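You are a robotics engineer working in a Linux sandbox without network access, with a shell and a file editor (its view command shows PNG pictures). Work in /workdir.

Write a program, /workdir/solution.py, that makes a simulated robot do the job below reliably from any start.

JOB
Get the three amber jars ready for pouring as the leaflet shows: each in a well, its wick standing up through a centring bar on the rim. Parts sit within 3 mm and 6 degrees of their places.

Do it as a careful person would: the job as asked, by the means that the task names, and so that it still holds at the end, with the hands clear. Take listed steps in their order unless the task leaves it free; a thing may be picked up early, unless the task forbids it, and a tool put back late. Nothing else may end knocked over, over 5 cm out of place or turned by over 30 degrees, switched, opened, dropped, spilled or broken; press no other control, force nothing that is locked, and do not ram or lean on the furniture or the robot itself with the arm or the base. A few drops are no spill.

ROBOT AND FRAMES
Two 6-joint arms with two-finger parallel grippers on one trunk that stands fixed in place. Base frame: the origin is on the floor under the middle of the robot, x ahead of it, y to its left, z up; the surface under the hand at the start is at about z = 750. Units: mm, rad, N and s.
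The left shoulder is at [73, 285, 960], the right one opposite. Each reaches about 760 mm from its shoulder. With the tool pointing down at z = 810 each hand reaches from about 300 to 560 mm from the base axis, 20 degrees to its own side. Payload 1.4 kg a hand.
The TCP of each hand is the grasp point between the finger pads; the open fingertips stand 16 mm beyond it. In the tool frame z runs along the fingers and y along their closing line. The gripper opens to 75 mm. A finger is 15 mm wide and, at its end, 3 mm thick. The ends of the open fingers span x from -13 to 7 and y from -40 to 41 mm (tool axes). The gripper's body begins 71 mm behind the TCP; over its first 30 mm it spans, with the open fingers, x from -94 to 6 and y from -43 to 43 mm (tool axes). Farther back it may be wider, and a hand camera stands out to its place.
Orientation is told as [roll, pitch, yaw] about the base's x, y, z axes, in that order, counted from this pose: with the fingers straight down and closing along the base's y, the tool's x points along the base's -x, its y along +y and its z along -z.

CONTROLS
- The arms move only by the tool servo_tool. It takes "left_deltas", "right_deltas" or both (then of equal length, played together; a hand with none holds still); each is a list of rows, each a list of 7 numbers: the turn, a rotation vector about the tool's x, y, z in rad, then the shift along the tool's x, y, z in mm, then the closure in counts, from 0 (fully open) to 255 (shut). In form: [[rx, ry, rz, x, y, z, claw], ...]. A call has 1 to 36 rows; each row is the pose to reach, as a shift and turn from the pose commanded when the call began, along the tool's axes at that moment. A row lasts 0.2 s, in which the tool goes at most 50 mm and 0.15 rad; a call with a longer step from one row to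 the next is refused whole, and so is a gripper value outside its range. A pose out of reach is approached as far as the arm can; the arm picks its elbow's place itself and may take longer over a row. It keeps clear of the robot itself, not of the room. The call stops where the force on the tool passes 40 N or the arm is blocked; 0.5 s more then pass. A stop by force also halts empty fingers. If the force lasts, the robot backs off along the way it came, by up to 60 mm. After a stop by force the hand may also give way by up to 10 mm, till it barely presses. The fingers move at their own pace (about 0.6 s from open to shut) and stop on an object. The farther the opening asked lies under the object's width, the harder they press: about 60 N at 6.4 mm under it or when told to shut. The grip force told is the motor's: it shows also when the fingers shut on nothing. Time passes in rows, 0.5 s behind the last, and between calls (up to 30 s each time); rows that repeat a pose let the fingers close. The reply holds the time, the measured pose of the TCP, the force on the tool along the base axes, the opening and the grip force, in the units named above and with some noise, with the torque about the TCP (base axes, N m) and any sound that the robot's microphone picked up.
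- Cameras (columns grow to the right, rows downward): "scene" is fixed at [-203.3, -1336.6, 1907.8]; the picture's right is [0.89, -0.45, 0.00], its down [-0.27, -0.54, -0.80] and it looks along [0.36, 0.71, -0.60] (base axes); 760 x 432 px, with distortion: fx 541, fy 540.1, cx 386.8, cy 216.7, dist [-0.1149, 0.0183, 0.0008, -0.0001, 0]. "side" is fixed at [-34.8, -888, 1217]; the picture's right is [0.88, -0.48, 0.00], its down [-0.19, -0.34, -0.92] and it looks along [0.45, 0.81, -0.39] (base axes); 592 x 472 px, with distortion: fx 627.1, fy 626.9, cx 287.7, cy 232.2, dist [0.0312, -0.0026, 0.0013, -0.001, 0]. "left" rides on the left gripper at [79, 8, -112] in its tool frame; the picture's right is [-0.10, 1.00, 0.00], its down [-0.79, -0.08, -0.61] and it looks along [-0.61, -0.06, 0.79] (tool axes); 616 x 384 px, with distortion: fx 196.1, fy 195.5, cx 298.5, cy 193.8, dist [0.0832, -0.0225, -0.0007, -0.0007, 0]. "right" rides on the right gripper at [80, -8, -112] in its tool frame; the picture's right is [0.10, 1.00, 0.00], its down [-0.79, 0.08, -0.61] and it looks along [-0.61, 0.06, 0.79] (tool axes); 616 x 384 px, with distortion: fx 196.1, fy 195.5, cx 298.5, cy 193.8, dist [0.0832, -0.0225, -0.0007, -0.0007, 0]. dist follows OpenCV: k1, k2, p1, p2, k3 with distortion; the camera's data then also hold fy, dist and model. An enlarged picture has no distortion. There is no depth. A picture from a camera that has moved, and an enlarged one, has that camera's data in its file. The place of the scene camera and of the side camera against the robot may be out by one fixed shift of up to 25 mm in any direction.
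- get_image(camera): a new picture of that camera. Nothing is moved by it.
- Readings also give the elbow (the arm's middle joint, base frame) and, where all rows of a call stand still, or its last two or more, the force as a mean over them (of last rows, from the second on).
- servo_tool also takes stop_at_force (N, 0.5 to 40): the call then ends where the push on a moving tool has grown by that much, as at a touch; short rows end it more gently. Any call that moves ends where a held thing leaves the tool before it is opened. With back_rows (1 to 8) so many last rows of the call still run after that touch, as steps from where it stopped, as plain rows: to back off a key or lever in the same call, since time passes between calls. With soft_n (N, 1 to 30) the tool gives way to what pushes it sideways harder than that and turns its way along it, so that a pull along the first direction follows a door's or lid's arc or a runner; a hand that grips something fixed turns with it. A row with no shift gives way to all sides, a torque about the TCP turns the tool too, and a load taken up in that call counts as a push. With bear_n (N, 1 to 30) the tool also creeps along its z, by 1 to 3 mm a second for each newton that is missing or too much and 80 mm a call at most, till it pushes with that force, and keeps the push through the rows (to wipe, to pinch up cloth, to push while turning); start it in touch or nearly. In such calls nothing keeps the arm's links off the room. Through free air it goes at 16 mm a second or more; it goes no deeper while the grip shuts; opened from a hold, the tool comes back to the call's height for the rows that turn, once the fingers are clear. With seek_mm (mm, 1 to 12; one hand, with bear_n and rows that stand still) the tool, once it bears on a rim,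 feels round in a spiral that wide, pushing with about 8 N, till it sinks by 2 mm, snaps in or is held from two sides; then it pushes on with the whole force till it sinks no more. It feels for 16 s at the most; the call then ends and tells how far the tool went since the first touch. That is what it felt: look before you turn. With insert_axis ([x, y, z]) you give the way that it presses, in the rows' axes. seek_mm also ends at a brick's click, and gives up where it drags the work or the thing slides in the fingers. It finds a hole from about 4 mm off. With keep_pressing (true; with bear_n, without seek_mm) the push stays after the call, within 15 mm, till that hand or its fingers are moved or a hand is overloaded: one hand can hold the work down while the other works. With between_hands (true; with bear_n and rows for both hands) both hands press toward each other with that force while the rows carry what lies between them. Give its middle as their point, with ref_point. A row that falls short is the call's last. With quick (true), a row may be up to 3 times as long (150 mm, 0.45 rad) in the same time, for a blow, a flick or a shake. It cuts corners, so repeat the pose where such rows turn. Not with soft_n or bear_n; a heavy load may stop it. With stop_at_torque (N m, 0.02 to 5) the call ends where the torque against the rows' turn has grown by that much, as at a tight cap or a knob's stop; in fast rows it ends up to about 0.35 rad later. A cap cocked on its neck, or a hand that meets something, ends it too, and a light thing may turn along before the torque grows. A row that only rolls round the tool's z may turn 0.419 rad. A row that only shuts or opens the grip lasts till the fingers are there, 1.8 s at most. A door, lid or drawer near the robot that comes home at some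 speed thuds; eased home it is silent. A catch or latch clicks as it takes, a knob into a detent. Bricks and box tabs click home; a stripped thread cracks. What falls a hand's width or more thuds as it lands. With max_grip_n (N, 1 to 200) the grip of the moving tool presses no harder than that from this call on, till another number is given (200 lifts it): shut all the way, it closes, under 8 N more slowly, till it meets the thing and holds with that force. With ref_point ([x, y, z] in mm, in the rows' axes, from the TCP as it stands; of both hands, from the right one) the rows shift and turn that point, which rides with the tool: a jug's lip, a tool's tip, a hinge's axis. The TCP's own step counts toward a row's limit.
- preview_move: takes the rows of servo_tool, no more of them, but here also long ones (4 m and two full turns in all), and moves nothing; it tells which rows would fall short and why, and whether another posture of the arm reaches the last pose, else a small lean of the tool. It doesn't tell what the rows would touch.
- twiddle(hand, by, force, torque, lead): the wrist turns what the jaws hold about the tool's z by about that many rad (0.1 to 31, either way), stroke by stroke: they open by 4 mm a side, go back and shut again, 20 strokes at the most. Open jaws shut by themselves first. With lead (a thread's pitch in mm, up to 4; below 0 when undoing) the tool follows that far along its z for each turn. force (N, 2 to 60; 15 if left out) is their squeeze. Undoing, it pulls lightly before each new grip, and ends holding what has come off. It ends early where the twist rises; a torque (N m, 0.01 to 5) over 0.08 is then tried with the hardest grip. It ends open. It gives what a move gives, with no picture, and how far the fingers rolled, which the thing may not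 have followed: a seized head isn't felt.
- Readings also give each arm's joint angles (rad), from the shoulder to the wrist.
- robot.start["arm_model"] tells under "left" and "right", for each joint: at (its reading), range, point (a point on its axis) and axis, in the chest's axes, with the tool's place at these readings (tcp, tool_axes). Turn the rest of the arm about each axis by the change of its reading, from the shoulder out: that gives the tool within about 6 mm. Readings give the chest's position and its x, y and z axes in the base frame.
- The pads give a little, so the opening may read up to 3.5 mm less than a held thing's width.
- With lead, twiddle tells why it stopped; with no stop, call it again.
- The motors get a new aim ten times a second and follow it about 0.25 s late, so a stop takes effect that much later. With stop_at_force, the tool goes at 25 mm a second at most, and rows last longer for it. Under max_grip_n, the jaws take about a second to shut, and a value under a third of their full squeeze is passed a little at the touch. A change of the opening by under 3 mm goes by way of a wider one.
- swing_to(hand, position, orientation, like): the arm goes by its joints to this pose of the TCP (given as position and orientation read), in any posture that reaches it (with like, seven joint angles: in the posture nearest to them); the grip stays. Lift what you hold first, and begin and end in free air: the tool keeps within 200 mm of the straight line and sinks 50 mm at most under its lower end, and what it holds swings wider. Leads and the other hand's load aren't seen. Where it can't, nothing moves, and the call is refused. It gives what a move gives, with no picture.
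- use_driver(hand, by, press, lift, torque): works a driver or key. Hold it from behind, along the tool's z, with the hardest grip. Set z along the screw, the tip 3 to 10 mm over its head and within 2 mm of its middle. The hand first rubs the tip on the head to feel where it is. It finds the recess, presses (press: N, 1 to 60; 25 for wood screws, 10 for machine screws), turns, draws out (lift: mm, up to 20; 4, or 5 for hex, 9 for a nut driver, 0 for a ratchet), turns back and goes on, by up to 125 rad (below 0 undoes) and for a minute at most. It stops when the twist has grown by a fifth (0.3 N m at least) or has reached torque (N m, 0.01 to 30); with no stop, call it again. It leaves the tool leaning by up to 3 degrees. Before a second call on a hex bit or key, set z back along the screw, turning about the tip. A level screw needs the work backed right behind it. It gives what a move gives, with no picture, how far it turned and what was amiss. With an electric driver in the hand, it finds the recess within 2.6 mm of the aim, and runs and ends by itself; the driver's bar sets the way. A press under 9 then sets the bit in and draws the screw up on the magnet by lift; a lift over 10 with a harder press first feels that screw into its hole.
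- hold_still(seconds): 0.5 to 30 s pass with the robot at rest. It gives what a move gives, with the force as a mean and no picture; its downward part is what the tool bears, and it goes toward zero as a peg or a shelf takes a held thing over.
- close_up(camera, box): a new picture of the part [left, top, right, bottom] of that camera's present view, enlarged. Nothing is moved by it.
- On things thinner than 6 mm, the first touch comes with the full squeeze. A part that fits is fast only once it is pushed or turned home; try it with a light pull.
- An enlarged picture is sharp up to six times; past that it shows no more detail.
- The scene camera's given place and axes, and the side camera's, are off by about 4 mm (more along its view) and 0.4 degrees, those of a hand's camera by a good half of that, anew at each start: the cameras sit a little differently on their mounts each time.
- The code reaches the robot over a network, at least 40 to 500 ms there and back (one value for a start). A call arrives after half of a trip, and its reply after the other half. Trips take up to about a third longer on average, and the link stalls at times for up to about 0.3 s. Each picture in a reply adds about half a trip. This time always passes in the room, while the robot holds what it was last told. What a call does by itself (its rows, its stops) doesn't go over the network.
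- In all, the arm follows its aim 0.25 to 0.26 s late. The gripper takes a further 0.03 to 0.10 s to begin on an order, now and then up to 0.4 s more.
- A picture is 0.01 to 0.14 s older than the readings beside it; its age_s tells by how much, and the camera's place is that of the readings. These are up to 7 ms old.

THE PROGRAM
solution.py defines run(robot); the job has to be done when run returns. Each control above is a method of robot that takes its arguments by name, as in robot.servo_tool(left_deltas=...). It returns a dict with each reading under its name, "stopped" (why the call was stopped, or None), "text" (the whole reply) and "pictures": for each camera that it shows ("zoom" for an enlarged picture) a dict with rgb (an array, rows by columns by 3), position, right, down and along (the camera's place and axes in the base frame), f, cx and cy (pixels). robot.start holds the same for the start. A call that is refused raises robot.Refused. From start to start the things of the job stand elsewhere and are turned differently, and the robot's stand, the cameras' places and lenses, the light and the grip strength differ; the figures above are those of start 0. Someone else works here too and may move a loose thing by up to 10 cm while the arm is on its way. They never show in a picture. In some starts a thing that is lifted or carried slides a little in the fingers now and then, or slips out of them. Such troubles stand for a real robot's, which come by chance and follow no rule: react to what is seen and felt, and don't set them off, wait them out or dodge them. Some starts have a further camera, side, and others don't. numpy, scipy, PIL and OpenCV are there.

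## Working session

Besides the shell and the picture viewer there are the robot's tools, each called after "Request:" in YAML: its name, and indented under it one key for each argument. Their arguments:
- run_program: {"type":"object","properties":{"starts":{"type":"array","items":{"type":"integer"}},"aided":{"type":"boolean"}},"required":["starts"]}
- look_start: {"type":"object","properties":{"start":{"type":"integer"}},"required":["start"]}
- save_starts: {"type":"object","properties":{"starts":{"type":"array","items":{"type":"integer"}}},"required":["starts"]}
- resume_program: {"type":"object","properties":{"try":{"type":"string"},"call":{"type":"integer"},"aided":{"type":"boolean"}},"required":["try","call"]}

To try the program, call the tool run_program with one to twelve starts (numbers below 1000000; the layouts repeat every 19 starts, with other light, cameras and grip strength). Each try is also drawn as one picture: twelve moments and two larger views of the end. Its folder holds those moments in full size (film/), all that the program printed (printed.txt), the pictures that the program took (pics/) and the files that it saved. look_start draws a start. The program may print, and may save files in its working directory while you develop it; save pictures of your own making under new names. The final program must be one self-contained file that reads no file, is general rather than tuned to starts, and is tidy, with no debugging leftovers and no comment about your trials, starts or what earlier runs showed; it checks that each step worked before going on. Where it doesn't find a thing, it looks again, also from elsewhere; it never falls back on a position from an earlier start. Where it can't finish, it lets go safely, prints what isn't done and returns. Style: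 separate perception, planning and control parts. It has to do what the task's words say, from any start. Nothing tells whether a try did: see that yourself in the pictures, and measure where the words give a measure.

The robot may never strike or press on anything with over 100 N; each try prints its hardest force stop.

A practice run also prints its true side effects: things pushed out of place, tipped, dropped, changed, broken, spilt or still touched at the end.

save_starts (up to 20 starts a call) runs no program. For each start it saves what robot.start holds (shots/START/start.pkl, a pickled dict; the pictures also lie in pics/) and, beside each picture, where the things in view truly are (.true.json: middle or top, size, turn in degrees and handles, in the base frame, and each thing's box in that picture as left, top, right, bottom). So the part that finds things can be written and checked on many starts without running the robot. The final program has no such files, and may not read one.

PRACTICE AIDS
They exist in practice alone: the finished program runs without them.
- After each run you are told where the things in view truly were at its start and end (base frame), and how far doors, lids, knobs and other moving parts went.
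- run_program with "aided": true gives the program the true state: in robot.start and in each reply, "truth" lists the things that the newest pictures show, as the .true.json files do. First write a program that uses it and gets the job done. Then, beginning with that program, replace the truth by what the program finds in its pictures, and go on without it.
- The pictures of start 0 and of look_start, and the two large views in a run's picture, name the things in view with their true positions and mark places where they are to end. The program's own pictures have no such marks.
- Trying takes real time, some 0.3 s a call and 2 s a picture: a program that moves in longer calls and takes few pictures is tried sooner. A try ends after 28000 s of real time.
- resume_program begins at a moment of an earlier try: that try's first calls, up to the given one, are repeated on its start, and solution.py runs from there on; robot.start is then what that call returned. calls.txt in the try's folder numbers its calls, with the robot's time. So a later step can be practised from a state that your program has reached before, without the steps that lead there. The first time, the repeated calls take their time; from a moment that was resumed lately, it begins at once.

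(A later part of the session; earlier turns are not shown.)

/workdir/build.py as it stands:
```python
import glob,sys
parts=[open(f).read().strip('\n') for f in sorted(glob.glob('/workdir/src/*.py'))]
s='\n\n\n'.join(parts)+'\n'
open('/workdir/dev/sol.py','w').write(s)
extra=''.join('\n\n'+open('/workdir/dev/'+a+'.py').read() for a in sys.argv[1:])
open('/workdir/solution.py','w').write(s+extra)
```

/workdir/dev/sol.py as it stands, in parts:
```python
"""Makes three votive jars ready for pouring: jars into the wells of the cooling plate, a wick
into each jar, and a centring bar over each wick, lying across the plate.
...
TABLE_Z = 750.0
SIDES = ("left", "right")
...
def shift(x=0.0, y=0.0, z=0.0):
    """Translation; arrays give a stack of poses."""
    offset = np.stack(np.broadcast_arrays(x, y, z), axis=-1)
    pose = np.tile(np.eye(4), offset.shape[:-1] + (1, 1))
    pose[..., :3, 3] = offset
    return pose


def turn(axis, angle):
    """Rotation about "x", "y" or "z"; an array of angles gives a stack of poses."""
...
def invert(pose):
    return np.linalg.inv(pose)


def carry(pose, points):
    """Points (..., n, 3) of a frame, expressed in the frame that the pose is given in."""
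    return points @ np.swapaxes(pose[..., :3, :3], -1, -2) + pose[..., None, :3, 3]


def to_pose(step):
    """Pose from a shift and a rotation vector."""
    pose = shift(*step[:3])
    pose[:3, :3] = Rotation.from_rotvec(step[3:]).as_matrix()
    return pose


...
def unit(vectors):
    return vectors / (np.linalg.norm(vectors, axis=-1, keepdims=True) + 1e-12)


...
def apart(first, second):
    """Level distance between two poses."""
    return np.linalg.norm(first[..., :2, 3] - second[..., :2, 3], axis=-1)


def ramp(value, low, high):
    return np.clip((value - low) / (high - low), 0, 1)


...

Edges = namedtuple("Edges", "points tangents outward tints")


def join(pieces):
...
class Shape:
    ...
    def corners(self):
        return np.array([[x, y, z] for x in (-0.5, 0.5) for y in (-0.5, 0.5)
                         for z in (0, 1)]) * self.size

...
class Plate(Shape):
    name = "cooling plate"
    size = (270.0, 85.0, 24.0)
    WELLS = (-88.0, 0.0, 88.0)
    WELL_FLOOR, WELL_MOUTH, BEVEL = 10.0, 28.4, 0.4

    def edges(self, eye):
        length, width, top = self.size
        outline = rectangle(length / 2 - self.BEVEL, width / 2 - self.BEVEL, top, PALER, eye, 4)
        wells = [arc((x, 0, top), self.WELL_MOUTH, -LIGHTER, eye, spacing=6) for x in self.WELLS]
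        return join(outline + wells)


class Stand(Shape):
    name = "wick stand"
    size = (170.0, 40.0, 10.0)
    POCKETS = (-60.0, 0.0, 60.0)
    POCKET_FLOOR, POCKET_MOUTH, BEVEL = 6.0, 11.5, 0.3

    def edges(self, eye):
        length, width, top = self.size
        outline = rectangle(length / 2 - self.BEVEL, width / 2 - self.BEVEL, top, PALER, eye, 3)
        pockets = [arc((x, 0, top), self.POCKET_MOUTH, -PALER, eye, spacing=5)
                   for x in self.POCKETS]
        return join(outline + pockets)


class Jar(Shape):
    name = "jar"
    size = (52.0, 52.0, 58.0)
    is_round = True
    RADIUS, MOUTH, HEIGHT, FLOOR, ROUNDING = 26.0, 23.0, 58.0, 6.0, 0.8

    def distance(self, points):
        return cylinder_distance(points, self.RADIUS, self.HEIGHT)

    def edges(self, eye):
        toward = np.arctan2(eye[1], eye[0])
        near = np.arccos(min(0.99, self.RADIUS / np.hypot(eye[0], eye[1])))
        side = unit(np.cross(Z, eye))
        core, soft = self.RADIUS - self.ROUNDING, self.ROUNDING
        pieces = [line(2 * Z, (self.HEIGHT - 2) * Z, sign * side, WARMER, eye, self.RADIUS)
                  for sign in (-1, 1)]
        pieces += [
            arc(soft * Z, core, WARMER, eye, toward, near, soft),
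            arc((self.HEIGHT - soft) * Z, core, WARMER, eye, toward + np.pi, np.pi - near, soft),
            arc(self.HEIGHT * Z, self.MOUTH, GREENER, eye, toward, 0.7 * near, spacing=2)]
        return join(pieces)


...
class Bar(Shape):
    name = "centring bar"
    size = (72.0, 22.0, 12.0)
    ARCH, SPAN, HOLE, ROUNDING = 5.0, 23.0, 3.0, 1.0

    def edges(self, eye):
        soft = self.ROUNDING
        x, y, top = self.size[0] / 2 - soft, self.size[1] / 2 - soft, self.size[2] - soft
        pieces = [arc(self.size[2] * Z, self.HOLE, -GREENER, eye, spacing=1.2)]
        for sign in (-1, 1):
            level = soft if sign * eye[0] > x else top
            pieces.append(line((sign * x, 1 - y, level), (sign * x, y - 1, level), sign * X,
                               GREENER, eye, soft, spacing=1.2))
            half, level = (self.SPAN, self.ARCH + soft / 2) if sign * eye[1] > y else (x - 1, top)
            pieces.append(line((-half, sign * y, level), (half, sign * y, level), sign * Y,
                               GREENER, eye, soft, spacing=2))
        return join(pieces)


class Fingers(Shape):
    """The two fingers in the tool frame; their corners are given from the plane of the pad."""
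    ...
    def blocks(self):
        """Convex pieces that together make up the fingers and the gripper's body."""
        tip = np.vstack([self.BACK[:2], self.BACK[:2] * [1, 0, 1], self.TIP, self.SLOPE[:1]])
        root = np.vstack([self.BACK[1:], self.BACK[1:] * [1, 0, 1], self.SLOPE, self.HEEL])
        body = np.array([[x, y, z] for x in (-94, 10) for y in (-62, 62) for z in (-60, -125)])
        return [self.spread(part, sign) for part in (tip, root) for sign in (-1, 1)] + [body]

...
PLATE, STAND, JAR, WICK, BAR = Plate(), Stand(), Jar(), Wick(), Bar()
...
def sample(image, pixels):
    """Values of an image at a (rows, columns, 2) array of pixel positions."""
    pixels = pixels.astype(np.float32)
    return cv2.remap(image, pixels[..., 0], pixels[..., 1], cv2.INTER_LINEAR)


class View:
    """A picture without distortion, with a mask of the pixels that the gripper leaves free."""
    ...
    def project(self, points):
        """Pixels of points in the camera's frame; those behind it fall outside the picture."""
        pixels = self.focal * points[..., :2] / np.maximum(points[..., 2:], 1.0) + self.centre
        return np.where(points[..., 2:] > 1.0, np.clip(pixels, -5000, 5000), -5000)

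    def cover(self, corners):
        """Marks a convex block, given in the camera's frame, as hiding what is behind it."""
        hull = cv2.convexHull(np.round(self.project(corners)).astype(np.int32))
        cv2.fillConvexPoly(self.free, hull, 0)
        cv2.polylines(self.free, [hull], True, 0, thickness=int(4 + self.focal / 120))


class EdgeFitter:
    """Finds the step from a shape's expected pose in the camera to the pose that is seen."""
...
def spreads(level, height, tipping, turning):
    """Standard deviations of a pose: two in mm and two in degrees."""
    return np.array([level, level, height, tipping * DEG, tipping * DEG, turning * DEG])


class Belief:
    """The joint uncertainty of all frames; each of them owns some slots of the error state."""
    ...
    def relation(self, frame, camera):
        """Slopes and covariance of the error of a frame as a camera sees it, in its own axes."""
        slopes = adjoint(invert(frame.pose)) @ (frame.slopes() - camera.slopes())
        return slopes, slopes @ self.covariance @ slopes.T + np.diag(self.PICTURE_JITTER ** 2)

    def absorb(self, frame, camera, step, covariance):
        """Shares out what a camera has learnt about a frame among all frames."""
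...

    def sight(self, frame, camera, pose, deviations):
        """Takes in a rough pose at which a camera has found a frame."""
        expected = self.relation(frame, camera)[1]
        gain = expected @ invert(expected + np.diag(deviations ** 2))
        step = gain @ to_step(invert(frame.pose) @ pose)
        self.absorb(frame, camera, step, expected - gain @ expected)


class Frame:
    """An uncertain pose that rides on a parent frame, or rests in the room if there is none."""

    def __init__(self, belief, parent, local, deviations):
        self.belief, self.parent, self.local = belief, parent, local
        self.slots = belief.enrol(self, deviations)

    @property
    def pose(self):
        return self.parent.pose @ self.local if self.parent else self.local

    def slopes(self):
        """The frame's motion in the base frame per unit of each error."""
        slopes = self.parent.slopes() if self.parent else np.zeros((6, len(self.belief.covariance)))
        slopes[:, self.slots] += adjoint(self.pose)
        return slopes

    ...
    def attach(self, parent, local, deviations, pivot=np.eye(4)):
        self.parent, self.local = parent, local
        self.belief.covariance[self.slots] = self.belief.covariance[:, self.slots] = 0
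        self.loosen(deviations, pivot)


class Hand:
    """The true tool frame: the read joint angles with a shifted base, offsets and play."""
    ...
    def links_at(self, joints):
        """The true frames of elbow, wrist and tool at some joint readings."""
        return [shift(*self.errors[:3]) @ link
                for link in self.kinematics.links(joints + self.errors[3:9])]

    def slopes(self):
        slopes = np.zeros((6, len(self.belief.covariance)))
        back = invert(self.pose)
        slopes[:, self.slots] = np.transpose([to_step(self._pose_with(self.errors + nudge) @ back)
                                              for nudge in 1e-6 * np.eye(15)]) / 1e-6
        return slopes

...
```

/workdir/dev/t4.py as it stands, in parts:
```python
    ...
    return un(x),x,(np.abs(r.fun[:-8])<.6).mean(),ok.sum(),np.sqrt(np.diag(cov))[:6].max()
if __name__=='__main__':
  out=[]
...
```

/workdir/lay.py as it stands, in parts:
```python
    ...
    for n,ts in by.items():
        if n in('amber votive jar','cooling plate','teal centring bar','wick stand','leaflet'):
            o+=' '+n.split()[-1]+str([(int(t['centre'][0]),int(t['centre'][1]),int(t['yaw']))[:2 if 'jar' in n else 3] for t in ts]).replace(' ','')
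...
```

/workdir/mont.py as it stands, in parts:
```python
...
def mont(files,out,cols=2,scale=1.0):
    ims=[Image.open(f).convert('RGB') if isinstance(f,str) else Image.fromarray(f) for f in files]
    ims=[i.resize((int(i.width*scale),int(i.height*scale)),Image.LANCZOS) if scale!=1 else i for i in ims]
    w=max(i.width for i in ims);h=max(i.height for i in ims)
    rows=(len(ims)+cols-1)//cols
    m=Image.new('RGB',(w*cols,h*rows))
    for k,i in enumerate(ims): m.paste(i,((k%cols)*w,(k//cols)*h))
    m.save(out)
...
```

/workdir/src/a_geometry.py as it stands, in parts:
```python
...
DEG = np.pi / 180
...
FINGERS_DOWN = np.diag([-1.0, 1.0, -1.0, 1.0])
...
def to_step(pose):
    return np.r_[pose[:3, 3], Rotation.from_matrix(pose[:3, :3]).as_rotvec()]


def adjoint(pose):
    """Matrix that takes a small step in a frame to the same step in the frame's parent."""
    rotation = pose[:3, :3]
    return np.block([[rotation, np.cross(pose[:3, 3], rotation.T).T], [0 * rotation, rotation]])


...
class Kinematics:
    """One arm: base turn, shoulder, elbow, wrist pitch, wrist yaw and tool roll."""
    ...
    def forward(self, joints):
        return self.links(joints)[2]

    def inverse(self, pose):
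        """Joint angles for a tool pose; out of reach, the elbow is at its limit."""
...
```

View /workdir/pics/a.png

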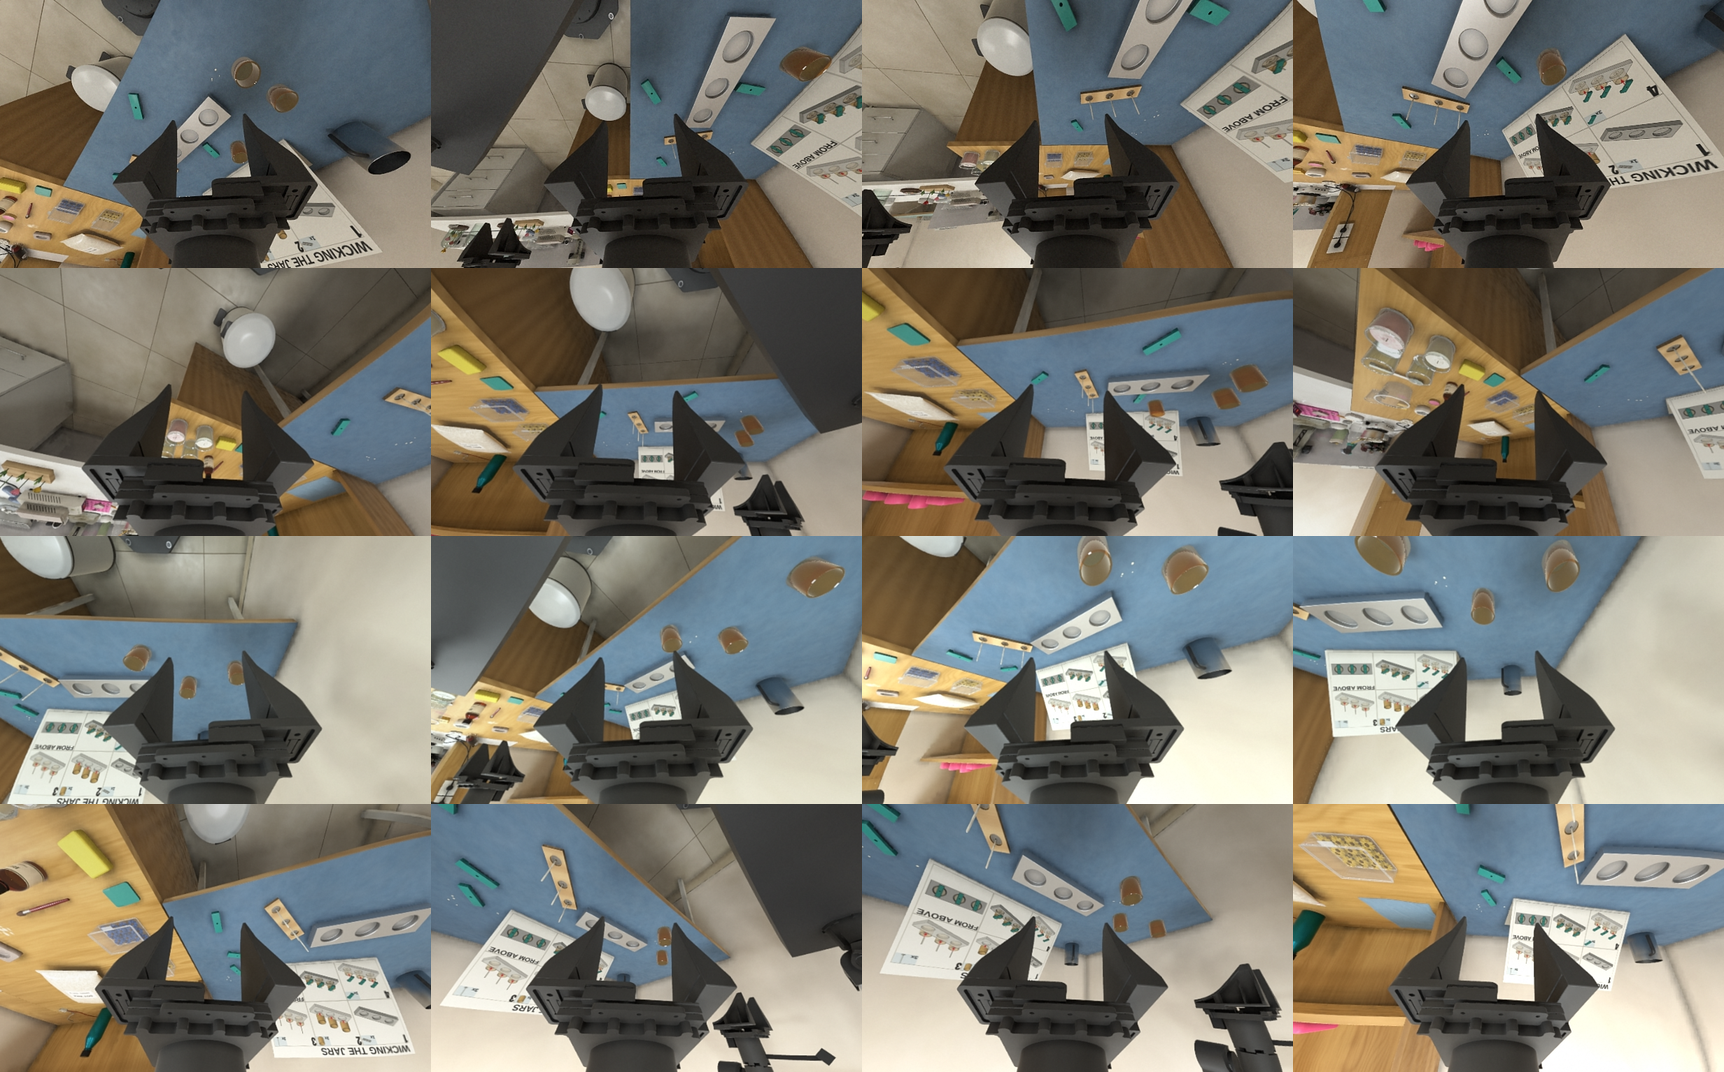

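```bash
cd /workdir && cat > src/d_finder.py <<'E'
# ======================================================================================
# Perception: finding parts on the table
# ======================================================================================

CELL = 3.0
GRID = np.stack(np.meshgrid(np.arange(90, 960, CELL), np.arange(-720, 720, CELL)), axis=-1)


def disc(radius):
    size = 2 * int(radius / CELL) + 1
    return cv2.getStructuringElement(cv2.MORPH_ELLIPSE, (size, size))


def classify(view):
    """How much each pixel has each colour, with the blue table as the white balance."""
    red, green, blue = np.moveaxis(np.log(view.smooth + 6), -1, 0)
    warmth, teal, light = red - blue, 2 * green - red - blue, green
    bluish = (warmth < -0.15) & (np.abs(teal) < 0.3) & (view.smooth[..., 2] > 45) & (view.free > 0)
    if bluish.sum() > 500:
        warmth, teal, light = (part - np.median(part[bluish]) for part in (warmth, teal, light))
    plain = ramp(teal, 0.35, 0.2)
    return {"table": ramp(warmth, 0.3, 0.18) * plain * ramp(light, -1.0, -0.7),
            "teal": (1 - plain) * ramp(warmth, 0.5, 0.3),
            "pale": ramp(warmth, 0.2, 0.35) * ramp(warmth, 1.0, 0.8) * ramp(light, -0.3, -0.1),
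            "wood": ramp(warmth, 0.6, 0.85) * ramp(light, -0.05, 0.15),
            "amber": ramp(warmth, 0.55, 0.85) * ramp(light, 0.3, 0.1)}
E
python build.py && cat > dev/c1.py <<'E'
from sol import *
import pickle,glob,sys
sys.path.append('..');from mont import mont
ims=[]
for s,i in ((8,0),(16,1),(2,2),(3,5),(5,6),(9,3),(12,7),(13,2)):
  L=pickle.load(open(glob.glob(f'../runs/00[89]_start{s}/log.pkl')[0],'rb'))
  l=[l for l in L if l.get('tag')=='survey'][i];v=View(l['c'],l['r']['pictures'][l['c']]);c=classify(v)
  im=sum(c[k][...,None]*np.array(col) for k,col in dict(table=(0,0,130),teal=(0,255,0),pale=(150,150,150),wood=(120,200,0),amber=(255,0,0)).items())
  ims+=[v.rgb.astype(np.uint8)[:280],np.clip(im,0,255).astype(np.uint8)[:280]]
mont(ims,'../pics/a.png',4,.7)
E
cd dev && python c1.py
```

```text
(no output)
```

View /workdir/pics/a.png

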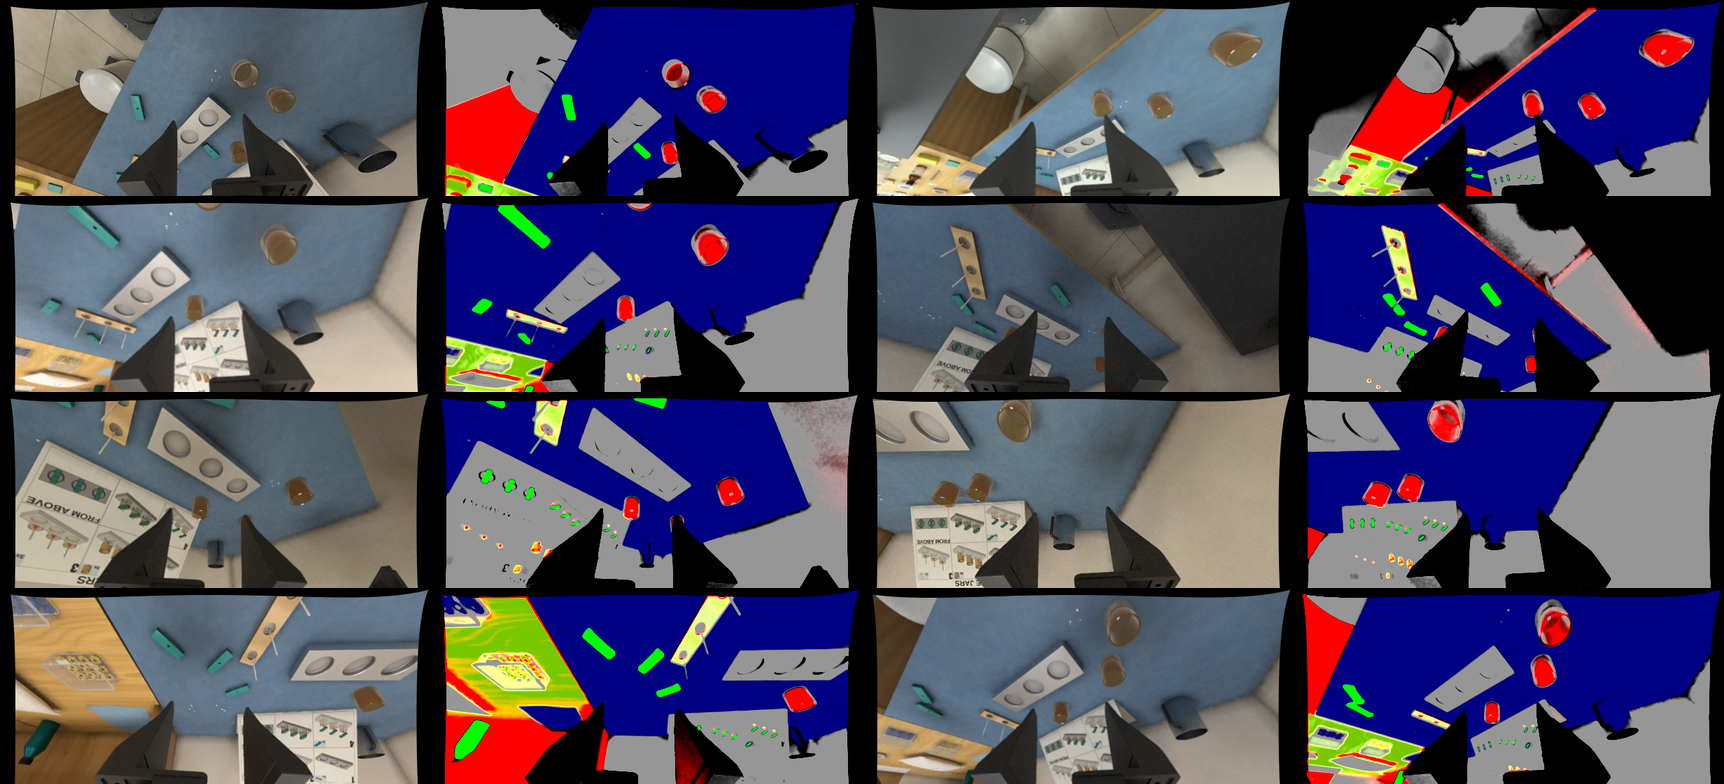

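```bash
cd /workdir && cat > src/d_finder.py <<'E'
# ======================================================================================
# Perception: finding parts on the table
# ======================================================================================

CELL = 3.0
GRID = np.stack(np.meshgrid(np.arange(90, 960, CELL), np.arange(-720, 720, CELL)), axis=-1)


def disc(radius):
    size = 2 * int(radius / CELL) + 1
    return cv2.getStructuringElement(cv2.MORPH_ELLIPSE, (size, size))


def classify(view):
    """How much each pixel has each colour, with the blue table as the white balance."""
    red, green, blue = np.moveaxis(np.log(view.smooth + 6), -1, 0)
    warmth, teal, light = red - blue, 2 * green - red - blue, green
    bluish = (warmth < -0.15) & (np.abs(teal) < 0.3) & (view.smooth[..., 2] > 45) & (view.free > 0)
    if bluish.sum() > 500:
        warmth, teal, light = (part - np.median(part[bluish]) for part in (warmth, teal, light))
    plain = ramp(teal, 0.35, 0.2)
    return {"table": ramp(warmth, 0.3, 0.18) * plain * ramp(light, -1.0, -0.7),
            "teal": (1 - plain) * ramp(warmth, 0.5, 0.3),
            "pale": ramp(warmth, 0.2, 0.35) * ramp(warmth, 1.0, 0.8) * ramp(light, -0.3, -0.1),
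            "wood": ramp(warmth, 0.55, 0.8) * ramp(light, -0.05, 0.15),
            "amber": ramp(warmth, 0.4, 0.7) * ramp(light, 0.25, 0.05),
            "any": np.ones_like(plain)}


class Finder:
    """Lays a view out on level planes and seeks patches with a part's colour and outline."""

    RIM = (4.0, 13.0)
    FLATTEST_VIEW = 0.45

    def __init__(self, view, camera):
        self.view, self.camera = view, camera
        self.colours = classify(view)

    def layer(self, colour, heights):
        """The share of a colour that is seen over each cell, averaged over some heights."""
        layers = []
        for height in heights:
            points = np.dstack([GRID, np.full(GRID.shape[:2], TABLE_Z + height)])
            steep = unit(self.camera[:3, 3] - points)[..., 2] > self.FLATTEST_VIEW
            pixels = self.view.project(carry(invert(self.camera), points))
            layers.append(steep * sample(self.colours[colour] * self.view.free, pixels))
        return np.mean(layers, axis=0)

    def bare_table(self):
        """The cells of the largest blue patch."""
        blue = (self.layer("table", [0]) > 0.5).astype(np.uint8)
        _, labels = cv2.connectedComponents(cv2.morphologyEx(blue, cv2.MORPH_OPEN, disc(6)))
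        return labels == 1 + np.argmax(np.bincount(labels.ravel(), minlength=2)[1:])

    def find(self, colour, rest, most=5):
        """Likely poses of a part that rests in a given way, the best first."""
        seen, own, table = (self.layer(name, rest.heights) for name in ("any", colour, "table"))
        best, best_angle = np.zeros_like(own), np.zeros_like(own)
        for angle, core, rim in self._templates(rest):
            core_seen, rim_seen = (cv2.filter2D(seen, -1, part) + 1e-3 for part in (core, rim))
            score = (cv2.filter2D(own, -1, core) / core_seen ** 0.75
                     - 0.6 * cv2.filter2D(own, -1, rim) / rim_seen)
            score *= (core_seen > 0.75) & (cv2.filter2D(table, -1, rim) > 0.35)
            best_angle[score > best] = angle
            best = np.maximum(best, score)
        poses = []
        while len(poses) < most and best.max() > 0.45:
            cell = np.unravel_index(best.argmax(), best.shape)
            poses.append(shift(*GRID[cell], TABLE_Z) @ turn("z", float(best_angle[cell])) @ rest.pose)
            best[np.linalg.norm(GRID - GRID[cell], axis=-1) < 0.7 * rest.length] = 0
        return poses

    def _templates(self, rest):
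        """For each angle, the weights of the cells within an outline and of those round it."""
        reach = int((np.hypot(rest.length, rest.width) / 2 + self.RIM[1]) / CELL)
        x, y = CELL * np.array(np.meshgrid(*2 * [np.arange(-reach, reach + 1)]))
        is_disc = rest.length == rest.width
        for angle in np.arange(0, np.pi, np.pi if is_disc else 12 / rest.length):
            along = np.abs(x * np.cos(angle) + y * np.sin(angle)) - rest.length / 2
            across = np.abs(y * np.cos(angle) - x * np.sin(angle)) - rest.width / 2
            outside = np.hypot(x, y) - rest.width / 2 if is_disc else np.maximum(along, across)
            core = ramp(outside, CELL / 2, -CELL / 2)
            rim = 1.0 * (outside > self.RIM[0]) * (outside < self.RIM[1])
            yield angle, core / core.sum(), rim / rim.sum()
E
python - <<'E'
p='src/b_shapes.py';s=open(p).read()
s=s.replace('''Edges = namedtuple("Edges", "points tangents outward tints")
''','''Edges = namedtuple("Edges", "points tangents outward tints")
Rest = namedtuple("Rest", "pose length width heights")
''')
s=s.replace('''    size = (270.0, 85.0, 24.0)
''','''    size = (270.0, 85.0, 24.0)
    colour = "pale"
    rests = [Rest(np.eye(4), 270, 85, [24])]
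''')
s=s.replace('''    size = (170.0, 40.0, 10.0)
''','''    size = (170.0, 40.0, 10.0)
    colour = "wood"
    rests = [Rest(np.eye(4), 170, 40, [7])]
''')
s=s.replace('''    size = (52.0, 52.0, 58.0)
''','''    size = (52.0, 52.0, 58.0)
    colour = "amber"
    rests = [Rest(np.eye(4), 48, 48, [4, 54])]
''')
s=s.replace('''    size = (72.0, 22.0, 12.0)
''','''    size = (72.0, 22.0, 12.0)
    colour = "teal"
    rests = [Rest(np.eye(4), 72, 22, [7])]
''')
open(p,'w').write(s)
p='src/e_belief.py';s=open(p).read()
a=s.index('\n    def sight(');b=s.index('\n\nclass Frame')
s=s[:a]+s[b:]
open(p,'w').write(s)
E
cat > src/f_world.py <<'E'
# ======================================================================================
# Perception: what is known of the table
# ======================================================================================

LOST, LOOSE, HELD, PLACED = "lost", "loose", "held", "placed"


class Thing(Frame):
    def __init__(self, belief, shape):
        super().__init__(belief, None, np.eye(4), np.zeros(6))
        self.shape, self.status = shape, LOST

    def settle(self, parent, local, deviations, status=LOOSE):
        """Puts the thing at rest, with deviations that are meant along its parent's axes."""
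        self.attach(parent, local, deviations, invert(local) @ shift(*local[:3, 3]))
        self.status = status


class World:
    """The hands and the parts, kept up to date from readings and pictures."""

    GOOD_SUPPORT, POOR_SUPPORT = 0.55, 0.35
    JUST_FOUND = spreads(6.0, 0.1, 0.1, 4.0)
    IN_POCKET = spreads(0.6, 0.3, 0.5, 0.0)
    CLEAR_SIGHT = 480.0

    def __init__(self, start):
        self.belief = Belief()
        self.hands = {side: Hand(self.belief, side, start) for side in SIDES}
        self.plate, self.stand = Thing(self.belief, PLATE), Thing(self.belief, STAND)
        self.jars, self.wicks, self.bars = ([Thing(self.belief, shape) for _ in PLATE.WELLS]
                                            for shape in (JAR, WICK, BAR))
        self.things = [self.plate, self.stand] + self.jars + self.bars + self.wicks
        self.bare_table = np.zeros(GRID.shape[:2], bool)
        self.anchored = set()

    def known(self):
        return [thing for thing in self.things if thing.status != LOST]

    def feel(self, side, reply):
        self.hands[side].feel(reply)

    def view(self, side, picture):
        view, hand = View(side, picture), self.hands[side]
        for block in Fingers(hand.opening).blocks():
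            view.cover(carry(invert(hand.camera.local), block))
        return view

    def calibrate(self, view):
        """Learns where a camera sits from where it sees its own fingers."""
        hand = self.hands[view.camera]
        fit = self._fit(view, hand, Fingers(hand.opening))
        if fit and fit.support > self.GOOD_SUPPORT:
            self.belief.absorb(hand, hand.camera, fit.step, fit.covariance)

    def track(self, view, thing):
        """Refines a thing's pose: True if seen, False if plainly not there, else None."""
        fit = self._fit(view, thing, thing.shape)
        if fit and fit.support > self.GOOD_SUPPORT:
            self.belief.absorb(thing, self.hands[view.camera].camera, fit.step, fit.covariance)
            return True
        return False if fit and fit.support < self.POOR_SUPPORT else None

    def explore(self, view):
        """Follows the known things, drops those that have gone and seeks those that are lost."""
        camera = self.hands[view.camera].camera
        if self.plate.status == LOST:
            self._seek(view, [self.plate])
            seen = self.plate.status != LOST
        else:
            seen = self.track(view, self.plate)
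        if seen:
            self.anchored.add(view.camera)
        if view.camera not in self.anchored:
            return
        for thing in self.known()[1:]:
            near = np.linalg.norm((thing.pose - camera.pose)[:3, 3]) < self.CLEAR_SIGHT
            if thing.parent is None and self.track(view, thing) is False and near:
                self.lose(thing)
        for group in ([self.stand], self.jars, self.bars):
            self._seek(view, group)
        self.bare_table |= Finder(view, camera.pose).bare_table()

    def lose(self, thing):
        thing.status = LOST

    def _seek(self, view, group):
        shape = group[0].shape
        lost = [thing for thing in group if thing.status == LOST]
        for rest in shape.rests:
            if not lost:
                return
            for pose in Finder(view, self.hands[view.camera].camera.pose).find(shape.colour, rest):
                middle = carry(pose, shape.corners()).mean(axis=0, keepdims=True)
                if lost and self.distance(middle, self.known())[0] > 5:
                    lost[-1].settle(None, pose, self.JUST_FOUND, LOST)
                    if self.track(view, lost[-1]):
                        lost.pop().status = LOOSE

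    @staticmethod
    def distance(points, things):
        """Distance from each point to the nearest of some things."""
        gaps = [thing.shape.distance(carry(invert(thing.pose), points)) for thing in things]
        return np.min(gaps + [np.full(points.shape[:-1], 1e3)], axis=0)

    def _fit(self, view, frame, shape):
        camera = self.hands[view.camera].camera
        eye = camera.pose
        others = [thing for thing in self.known() if thing is not frame
                  and apart(thing.pose, frame.pose) < 130 + (thing.shape.size[0] + shape.size[0]) / 2]

        def hidden(points):
            rays = points[:, None] - unit(points)[:, None] * np.arange(4, 150, 4.0)[:, None]
            return (self.distance(carry(eye, rays), others) < 1.2).any(axis=1)

        covariance = self.belief.relation(frame, camera)[1]
        return EdgeFitter(view, shape, invert(eye) @ frame.pose, covariance, hidden).fit()
E
python build.py && cat > dev/c2.py <<'E'
from sol import *
import pickle,glob,sys,time
sys.path.append('..');from mont import mont
np.set_printoptions(suppress=True,linewidth=180,precision=1)
NAMES={'amber votive jar':JAR,'cooling plate':PLATE,'teal centring bar':BAR,'wick stand':STAND,'waxed votive wick':WICK}
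def truths(L):
    T={}
    for l in L:
        for t in l['r'].get('truth',[]):
            if t['name'] in NAMES: T[(t['name'],tuple(t['centre']))]=t
    return list(T.values())
def draw(w,v):
    im=v.rgb.astype(np.uint8).copy();cam=w.hands[v.camera].camera.pose
    for t in w.known():
        P=invert(cam)@t.pose
        for u in v.project(carry(P,t.shape.edges(invert(P)[:3,3]).points)): cv2.circle(im,(round(u[0]),round(u[1])),0,(255,0,255),-1)
    return im
def load(s): return pickle.load(open(glob.glob(f'../runs/00[89]_start{s}/log.pkl')[0],'rb'))
def survey(s,ims=None):
    L=load(s);w=World(L[0]['r']);hist=''
    for l in L[1:]:
        if l['kind']=='move': w.feel(l['h'],l['r'])
        elif l['tag']=='fingers': w.calibrate(w.view(l['c'],l['r']['pictures']['zoom']))
        elif l['tag']=='survey':
            v=w.view(l['c'],l['r']['pictures'][l['c']]);w.explore(v);hist+='%x'%len(w.known())
            if ims is not None: ims.append(draw(w,v)[:280])
    return w,L,hist
if __name__=='__main__':
  of=World._fit;sup=[]
  def f(self,v,fr,sh):
    r=of(self,v,fr,sh)
    if r and sh.name!='fingers': sup.append((sh.name,r.support,min([np.hypot(*((fr.pose@to_pose(r.step))[:2,3]-t['centre'][:2])) for t in T if NAMES[t['name']] is sh]+[999])))
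    return r
  World._fit=f
  for s in map(int,sys.argv[1:] or range(19)):
    t0=time.time();ims=[];T=truths(load(s));w,L,hist=survey(s,ims);o=''
    for t in w.known():
        e=[t.pose[:2,3]-u['centre'][:2] for u in T if NAMES[u['name']] is t.shape];o+=' '+t.shape.name.split()[-1][0]+(str(min(e,key=np.linalg.norm).round().astype(int).tolist()).replace(' ','') if e else '?')
    print(s,hist,o,'%.0fs'%(time.time()-t0))
  mont(ims,'../pics/a.png',3,1)
  for n in {a for a,_,_ in sup}: print(n,'true',np.percentile([100*b for a,b,c in sup if a==n and (c<40 or c==999)],[0,5,20,50]),'false',sorted(round(b,2) for a,b,c in sup if a==n and 40<c<999))
E
cd dev && python c2.py
```

```text
0 47778888  p[-3,-9] s[-7,-7] j[4,-9] j[2,-9] j[0,-7] b[-7,-10] b[-3,-19] b[-3,-10] 10s
1 57888888  p[3,4] s[4,4] j[4,5] j[3,5] j[4,7] b[10,2] b[5,3] b[4,3] 9s
2 46888888  p[7,-2] s[12,-3] j[-1,2] j[0,-3] j[6,1] b[14,-7] b[13,-7] b[5,-6] 11s
3 36888888  p[-15,-17] s[-22,-15] j[-15,-21] j[-2,-17] j[-6,-12] b[-21,-19] b[-20,-22] b[-15,-13] 10s
4 56887887  p[-8,-16] j[-5,-15] j[-49,34] j[-6,-15] b[-31,17] b[-7,49] b[-33,20] 14s
5 56778888  p[4,17] s[8,16] j[0,20] j[4,20] j[0,14] b[12,15] b[10,17] b[5,14] 9s
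6 57888888  p[12,10] s[22,13] j[4,13] j[2,7] j[-3,7] b[27,8] b[23,3] b[18,16] 8s
7 37888888  p[-1,1] s[-1,1] j[1,2] j[0,2] j[0,1] b[-1,0] b[0,1] b[1,0] 9s
8 67888888  p[1,8] s[4,9] j[0,10] j[0,6] j[-1,8] b[17,7] b[0,9] b[4,6] 8s
9 47888888  p[-19,-17] s[-21,6] j[-9,-15] j[-14,-22] j[-18,-24] b[-28,-17] b[-24,-15] b[-20,-14] 11s
10 47888888  p[-16,-7] s[-19,-7] j[-10,-8] j[-9,-6] j[-12,-6] b[-20,-6] b[-17,-6] b[-15,-5] 9s
11 56888888  p[0,0] s[2,1] j[0,1] j[-1,1] j[1,0] b[3,-2] b[3,-2] b[0,-2] 10s
12 34667888  p[8,-14] s[9,-14] j[11,-13] j[10,-11] j[10,-12] b[9,-15] b[9,-16] b[16,-22] 10s
13 25777888  p[-1,1] s[2,2] j[-3,3] j[-4,2] j[1,3] b[3,5] b[6,-4] b[4,-2] 12s
14 24778888  p[17,6] s[23,6] j[16,9] j[21,9] j[14,4] b[32,5] b[28,6] b[27,3] 11s
15 45557888  p[6,-1] s[6,-1] j[7,-1] j[6,-1] j[7,-1] b[7,-2] b[7,-3] b[6,-2] 14s
16 55778888  p[-5,-1] s[-8,0] j[6,4] j[3,1] j[0,1] b[-11,-3] b[-14,1] b[-12,2] 10s
17 45667888  p[10,5] s[14,7] j[8,7] j[6,9] j[12,7] b[17,7] b[19,4] b[16,3] 9s
18 37888888  p[12,4] s[16,4] j[12,7] j[8,6] j[7,2] b[18,3] b[17,0] b[18,-1] 8s
cooling plate true [11.4 64.  80.2 86.5] false [np.float64(0.61), np.float64(0.87)]
wick stand true [ 0.  77.  94.4 97.7] false [np.float64(0.13), np.float64(0.24), np.float64(0.34), np.float64(0.37), np.float64(0.38), np.float64(0.53), np.float64(0.79), np.float64(0.98), np.float64(1.0)]
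centring bar true [ 0.  41.3 61.7 75.5] false [np.float64(0.0), np.float64(0.52), np.float64(0.64), np.float64(0.65), np.float64(0.69), np.float64(0.72), np.float64(0.74), np.float64(0.86), np.float64(0.92)]
jar true [ 2.3 74.5 90.7 97.6] false [np.float64(0.14), np.float64(0.16), np.float64(0.16), np.float64(0.17), np.float64(0.17), np.float64(0.18), np.float64(0.2), np.float64(0.22), np.float64(0.22), np.float64(0.22), np.float64(0.24), np.float64(0.24), np.float64(0.25), np.float64(0.95)]
```

```bash
cd /workdir/dev && cat > c3.py <<'E'
from c2 import *
def true_pose(t):
    sh=NAMES[t['name']];return shift(t['centre'][0],t['centre'][1],t['foot_top_z'][0])@turn('z',(t['yaw']+(90 if sh is STAND else 0))*DEG)
def true_world(L):
    w=World(L[0]['r'])
    for t in truths(L):
        sh=NAMES[t['name']]
        if sh is WICK: continue
        th=[x for x in w.things if x.shape is sh and x.status==LOST][0];th.settle(None,true_pose(t),spreads(.3,.1,.1,.3))
    return w
if __name__=='__main__':
  E=[]
  for s in range(19):
    L=load(s);w=true_world(L)
    for rep in range(2):
      sup=[]
      if rep: 
        e={h:w.hands[h].errors.copy() for h in SIDES};w=true_world(L)
        for h in SIDES: w.hands[h].errors[:9]=e[h][:9]
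      for l in L[1:]:
        if l['kind']=='move': w.feel(l['h'],l['r'])
        elif l['tag']=='fingers': w.calibrate(w.view(l['c'],l['r']['pictures']['zoom']))
        elif l['tag']=='survey':
            v=w.view(l['c'],l['r']['pictures'][l['c']]);sup+=[w.track(v,t) for t in w.known()]
    for h in SIDES:
        H=w.hands[h];q=H.kinematics.inverse(shift(460,150*-H.kinematics.sign,800)@turn('z',.35*H.kinematics.sign)@turn('y',-.3)@FINGERS_DOWN)
        d=to_step(invert(H.kinematics.forward(q))@H.links_at(q)[2])*[1,1,1,57,57,57];e=H.errors[:9]*([1]*3+[1e3]*6);E.append(np.r_[e,d])
        print(s,h[0],e.round().astype(int),d,sup.count(True),sup.count(False))
  E=np.array(E);print(E.mean(0));print(E.std(0));print(np.corrcoef(E[:,3:9].T))
E
python c3.py
```

```text
0 l [ -9  -1   3   7   9 -13 -16  29  18] [-0.3 -3.4 -3.5 -1.5 -1.2 -0.7] 40 0
0 r [ -7   3  -1  -6  -2  -6 -16   1   3] [-1.6  2.8 -1.6  0.2 -1.4  0.5] 40 0
1 l [ -4  -4   2  -5   8  -8   0   8 -27] [ 0.5 -0.9 -1.1 -0.5  0.   1.2] 46 0
1 r [  7   3   3  -9  12  -2  37   1 -17] [ 3.2 -3.8  1.1  0.2  2.6 -0.5] 46 0
2 l [17 -2  6  9  7 20 58 33 -8] [ 7.   6.1  0.7 -1.8  4.8  1.1] 43 0
2 r [ 17   0   3  -1  -4  30  52   0 -11] [ 7.9 -6.1  0.7  0.   4.4 -0.6] 43 0
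3 l [-10   0   1  -3  19 -28  -1  15  50] [ 1.2 -2.1 -1.4 -0.9 -0.7 -3. ] 49 0
3 r [ 4  2  3 -8  3  3 21  1 32] [ 1.9 -1.8 -1.3  0.2  1.5  2.2] 49 0
4 l [13  4  3 16  9  8 55 30 72] [ 7.8  3.5  1.  -1.7  4.  -3.2] 41 0
4 r [-20   2  -2   5  -4 -13 -61  33  40] [-4.1  7.2 -4.7  1.7 -4.5  2.1] 41 0
5 l [ -4  -3   1 -15   4  -9  -2 -30 -53] [-0.8 -0.  -1.5  1.5 -0.5  2.2] 49 0
5 r [  7   1   0 -11  -9  16  25 -26 -25] [ 3.8 -2.4 -0.6 -1.3  1.8 -0.8] 49 0
6 l [ 16  -1   4  -9  13  12  63 -12 -35] [7.6 7.8 2.5 0.6 5.  1.4] 44 0
6 r [-10   4   1  -8  12 -22 -11   4   3] [-1.8  3.4 -1.6  0.4 -1.2  0.6] 44 0
7 l [ -8  -1   1  -4  12 -15 -11  -4  -3] [ 0.8 -2.5 -0.8  0.2 -0.8 -0. ] 40 0
7 r [ -4   5   2 -10  -5  12 -24 -11 -73] [-0.2  0.  -2.  -0.4 -1.  -3.6] 40 0
8 l [  7  -4   1   0   4   5  36  19 -36] [ 3.6  2.9  1.  -1.   2.5  2.1] 37 0
8 r [  1   2  -4   8 -21   6   7  26  27] [-2.2  1.4 -2.6  1.3 -0.5  1.1] 37 0
9 l [ 0  0  3 -6  7 -1 14  6 77] [ 4.2  0.6 -1.6 -0.5  1.1 -4.7] 44 0
9 r [-22   1  -4  -8  -6 -19 -64  -1  26] [-4.8  7.1 -5.1 -0.  -5.1  1.9] 44 0
10 l [ 5  3  2  4  2  5 21  1 65] [ 3.2  0.1 -0.8 -0.1  1.6 -3.5] 40 0
10 r [ 11   2   4 -14   6  16  33 -26 -25] [ 4.5 -4.8  1.  -1.3  3.1 -0.6] 40 0
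11 l [  0   2   1  -5   3  -1  11 -12   2] [ 3.6  1.5 -0.5  0.6  0.8 -0.4] 49 0
11 r [-25   4  -4 -20  -8 -22 -74 -33 -60] [-7.6  6.4 -6.  -1.3 -6.  -2.4] 49 0
12 l [  3  -4   1  -1  12 -12  35  17 -33] [ 2.4  2.2  1.2 -1.   2.1  1.8] 45 0
12 r [ 1  4  2 -5  5  0 14 23 37] [ 1.9 -1.  -0.2  1.4  1.   2.4] 45 0
13 l [ 11  -1   3 -12  11   0  61  -8   1] [ 6.6  7.   1.3  0.3  4.1 -0.7] 43 0
13 r [ -4   1  -2 -11  -4 -14  -4 -17  20] [-3.9  1.8 -2.2 -0.8 -1.3  1.7] 43 0
14 l [  4  -3   1  12  11 -13  36  40 -63] [ 1.   3.1  0.3 -2.   1.9  4.3] 46 0
14 r [  0   1  -1 -19 -12   5   4 -36  -8] [-0.  -1.  -2.3 -1.7 -0.2  0.6] 46 0
15 l [ -8  -1  -1   3   0 -11 -14  19 -14] [-1.1 -1.7 -2.2 -1.  -1.4  0.9] 41 0
15 r [ -5   3  -2 -14  -4 -13  -5 -38 -75] [-3.2  1.3 -1.7 -1.9 -1.3 -3.5] 41 0
16 l [ -9  -3  -1  -7   9 -23 -11  -1   9] [-1.9 -3.2 -0.4 -0.1 -1.4 -0.9] 44 0
16 r [-23  -2  -3  -5   2 -27 -66 -21 -38] [-4.7  6.1 -4.4 -1.  -5.1 -1.9] 44 0
17 l [  2  -3   2   0  16 -19  35  10 -43] [ 2.   1.9  0.6 -0.6  1.8  2.5] 46 0
17 r [ -3  -3   1  -3  12 -19   8   1 104] [ 0.5  1.4 -0.7  0.1  0.   6.1] 46 0
18 l [  3  -2   3  -5  21 -18  36  -5 -49] [2.3 2.9 1.  0.2 2.2 2.5] 42 0
18 r [ -6   0  -1 -12   8 -23   5 -32 -40] [-0.4  0.9 -0.8 -1.6 -0.6 -1.6] 42 0
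[-1.5  0.3  0.9 -4.5  4.1 -5.6  7.6  0.1 -4.   1.   1.2 -1.  -0.4  0.3  0.2]
[10.3  2.6  2.5  8.1  8.8 14.1 34.4 20.9 42.6  3.7  3.5  1.9  1.   2.7  2.3]
[[ 1.   0.2  0.1  0.3  0.9  0.4]
 [ 0.2  1.  -0.3  0.4  0.2  0. ]
 [ 0.1 -0.3  1.   0.6  0.   0. ]
 [ 0.3  0.4  0.6  1.   0.2  0. ]
 [ 0.9  0.2  0.   0.2  1.   0.4]
 [ 0.4  0.   0.   0.   0.4  1. ]]
```

```bash
cd /workdir/dev && cat > c4.py <<'E'
# per-view true tool poses (free camera pose against true things) for fitting the arm's error model
from c3 import *
D={}
def collect(L,key,kinds):
    w=true_world(L);init={}
    for rep in range(2):
      out=[]
      for l in L[1:]:
        if l['kind']=='move': w.feel(l['h'],l['r'])
        elif l['tag']=='fingers':
            if not rep: w.calibrate(w.view(l['c'],l['r']['pictures']['zoom']))
        elif l['c'] in SIDES and kinds(l['tag']):
            v=w.view(l['c'],list(l['r']['pictures'].values())[0]);H=w.hands[l['c']]
            T=[t for t in l['r']['truth'] if t['name'] in NAMES];ok=[t for t in w.known() if any(NAMES[u['name']] is t.shape and np.abs(true_pose(u)-t.pose)[:3,3].max()<1.5 for u in T)]
            if rep: w.belief.covariance[H.slots,H.slots]+=np.diag(np.r_[np.zeros(9),[.01]*6]**2)
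            n=[w.track(v,t) for t in ok]
            S=adjoint(invert(H.pose))@H.slopes()
            if n.count(True): out.append((l['c'],l['tag'],H.joints.copy(),H.pose,S@w.belief.covariance@S.T))
    D[key]=out
for s in range(19): collect(load(s),('s',s),lambda t:t=='survey')
for f in sorted(glob.glob('../runs/007*')):
    s=int(f.split('start')[1]);L=[load(s)[0]]+pickle.load(open(f+'/log.pkl','rb'));T0=truths(load(s))
    import c3;c3.truths=lambda L:T0
    collect(L,('g',s),lambda t:t[-4:] in('full','look') or t[-2:]=='at')
pickle.dump(D,open('armposes.pkl','wb'))
for s in (2,10):
  for k in 'sg':
    for h,tag,q,P,C in D[k,s]:
        d=to_step(invert(Kinematics(h,load(s)[0]['r']).forward(q))@P)*[1,1,1,57,57,57]
        if h=='right': print(s,tag,q,d,np.sqrt(np.diag(C))*[1,1,1,57,57,57])
E
python c4.py
```

```text
2 survey [-0.4  0.1  1.7  1.4  1.6  0. ] [ 2.5  6.   0.2 -0.4  3.9 -0.5] [0.7 0.5 0.8 0.2 0.2 0.2]
2 survey [ 0.6 -0.1  1.8  1.2  1.6  0. ] [  7.2 -10.4   3.1   0.5   4.3  -0.6] [0.7 0.6 0.6 0.2 0.2 0.2]
2 survey [ 0.5  0.2  1.6  0.9  1.6 -0. ] [ 8.8 -8.1  4.6  0.2  4.5 -1. ] [0.5 0.6 0.5 0.2 0.2 0.2]
2 survey [-0.1  0.2  1.6  0.9  1.6 -0. ] [ 6.   1.1  5.  -0.1  4.2 -0.4] [0.8 0.5 0.6 0.2 0.2 0.2]
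2 wickfull [-0.1 -0.1  2.2  0.6  1.6  0. ] [ 4.1  0.8  5.2 -0.2  4.  -0.5] [0.4 0.3 0.5 0.2 0.2 0.2]
2 wicklook [-0.1 -0.1  2.2  0.6  1.6  0. ] [ 4.2  1.2  5.2 -0.1  3.9 -0.4] [0.4 0.4 0.5 0.2 0.2 0.2]
2 wickat [-0.1  0.1  2.3  0.3  1.6  0. ] [ 3.3  2.2  5.5 -0.1  3.9 -0.5] [0.3 0.3 0.5 0.2 0.2 0.2]
2 barfull [-0.4  0.4  1.9  0.5  1.7  0.4] [ 8.4  5.8  4.8  0.4  3.5 -1.1] [0.5 0.4 0.6 0.3 0.3 0.2]
2 barlook [-0.4  0.4  1.9  0.5  1.7  0.4] [ 8.5  5.8  3.6  0.4  3.7 -0.9] [0.4 0.6 0.8 0.4 0.4 0.3]
2 barat [-0.4  0.6  1.9  0.3  1.7  0.4] [ 8.   7.3  3.   0.4  4.  -0.8] [0.4 0.3 0.6 0.5 0.3 0.3]
10 survey [-0.4  0.1  1.7  1.3  1.6  0. ] [ 1.1  5.1 -0.1 -1.6  2.4 -0.4] [0.9 0.4 0.7 0.2 0.2 0.2]
10 survey [ 0.6 -0.1  1.8  1.2  1.6  0. ] [ 2.3 -5.9  1.9 -0.9  3.2 -0.5] [0.6 0.7 0.7 0.2 0.2 0.2]
10 survey [0.5 0.2 1.6 0.9 1.6 0. ] [ 4.2 -5.4  4.1 -1.1  3.2 -1. ] [0.6 0.6 0.5 0.2 0.2 0.2]
10 survey [-0.1  0.2  1.6  0.9  1.6 -0. ] [ 3.2  0.5  3.3 -1.2  2.8 -0.5] [0.8 0.4 1.1 0.2 0.2 0.2]
10 wickfull [-0.2  0.1  2.1  0.7  1.6 -0. ] [ 2.3  2.7  2.8 -1.3  2.5 -0.6] [0.5 0.4 0.6 0.2 0.2 0.2]
10 wicklook [-0.2  0.1  2.1  0.7  1.6 -0. ] [ 2.5  2.8  2.7 -1.3  2.4 -0.6] [0.5 0.6 0.7 0.2 0.2 0.2]
10 wickat [-0.2  0.3  2.1  0.4  1.6  0. ] [ 2.2  3.2  2.7 -1.4  2.5 -0.7] [0.4 0.5 0.8 0.3 0.4 0.3]
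10 barfull [ 0.8  0.2  2.2  0.4  1.5 -0.3] [ 8.9 -6.9  1.3 -1.3  3.  -0.4] [0.3 0.3 0.6 0.2 0.2 0.2]
10 barlook [ 0.8  0.2  2.2  0.4  1.5 -0.3] [ 8.8 -6.6  2.1 -1.4  2.5 -1. ] [0.4 0.4 0.6 0.3 0.2 0.2]
10 barat [ 0.8  0.5  2.2  0.2  1.5 -0.2] [10.2 -8.6 -0.9 -1.2  3.5 -0.9] [0.4 0.3 0.7 0.5 0.3 0.4]
```

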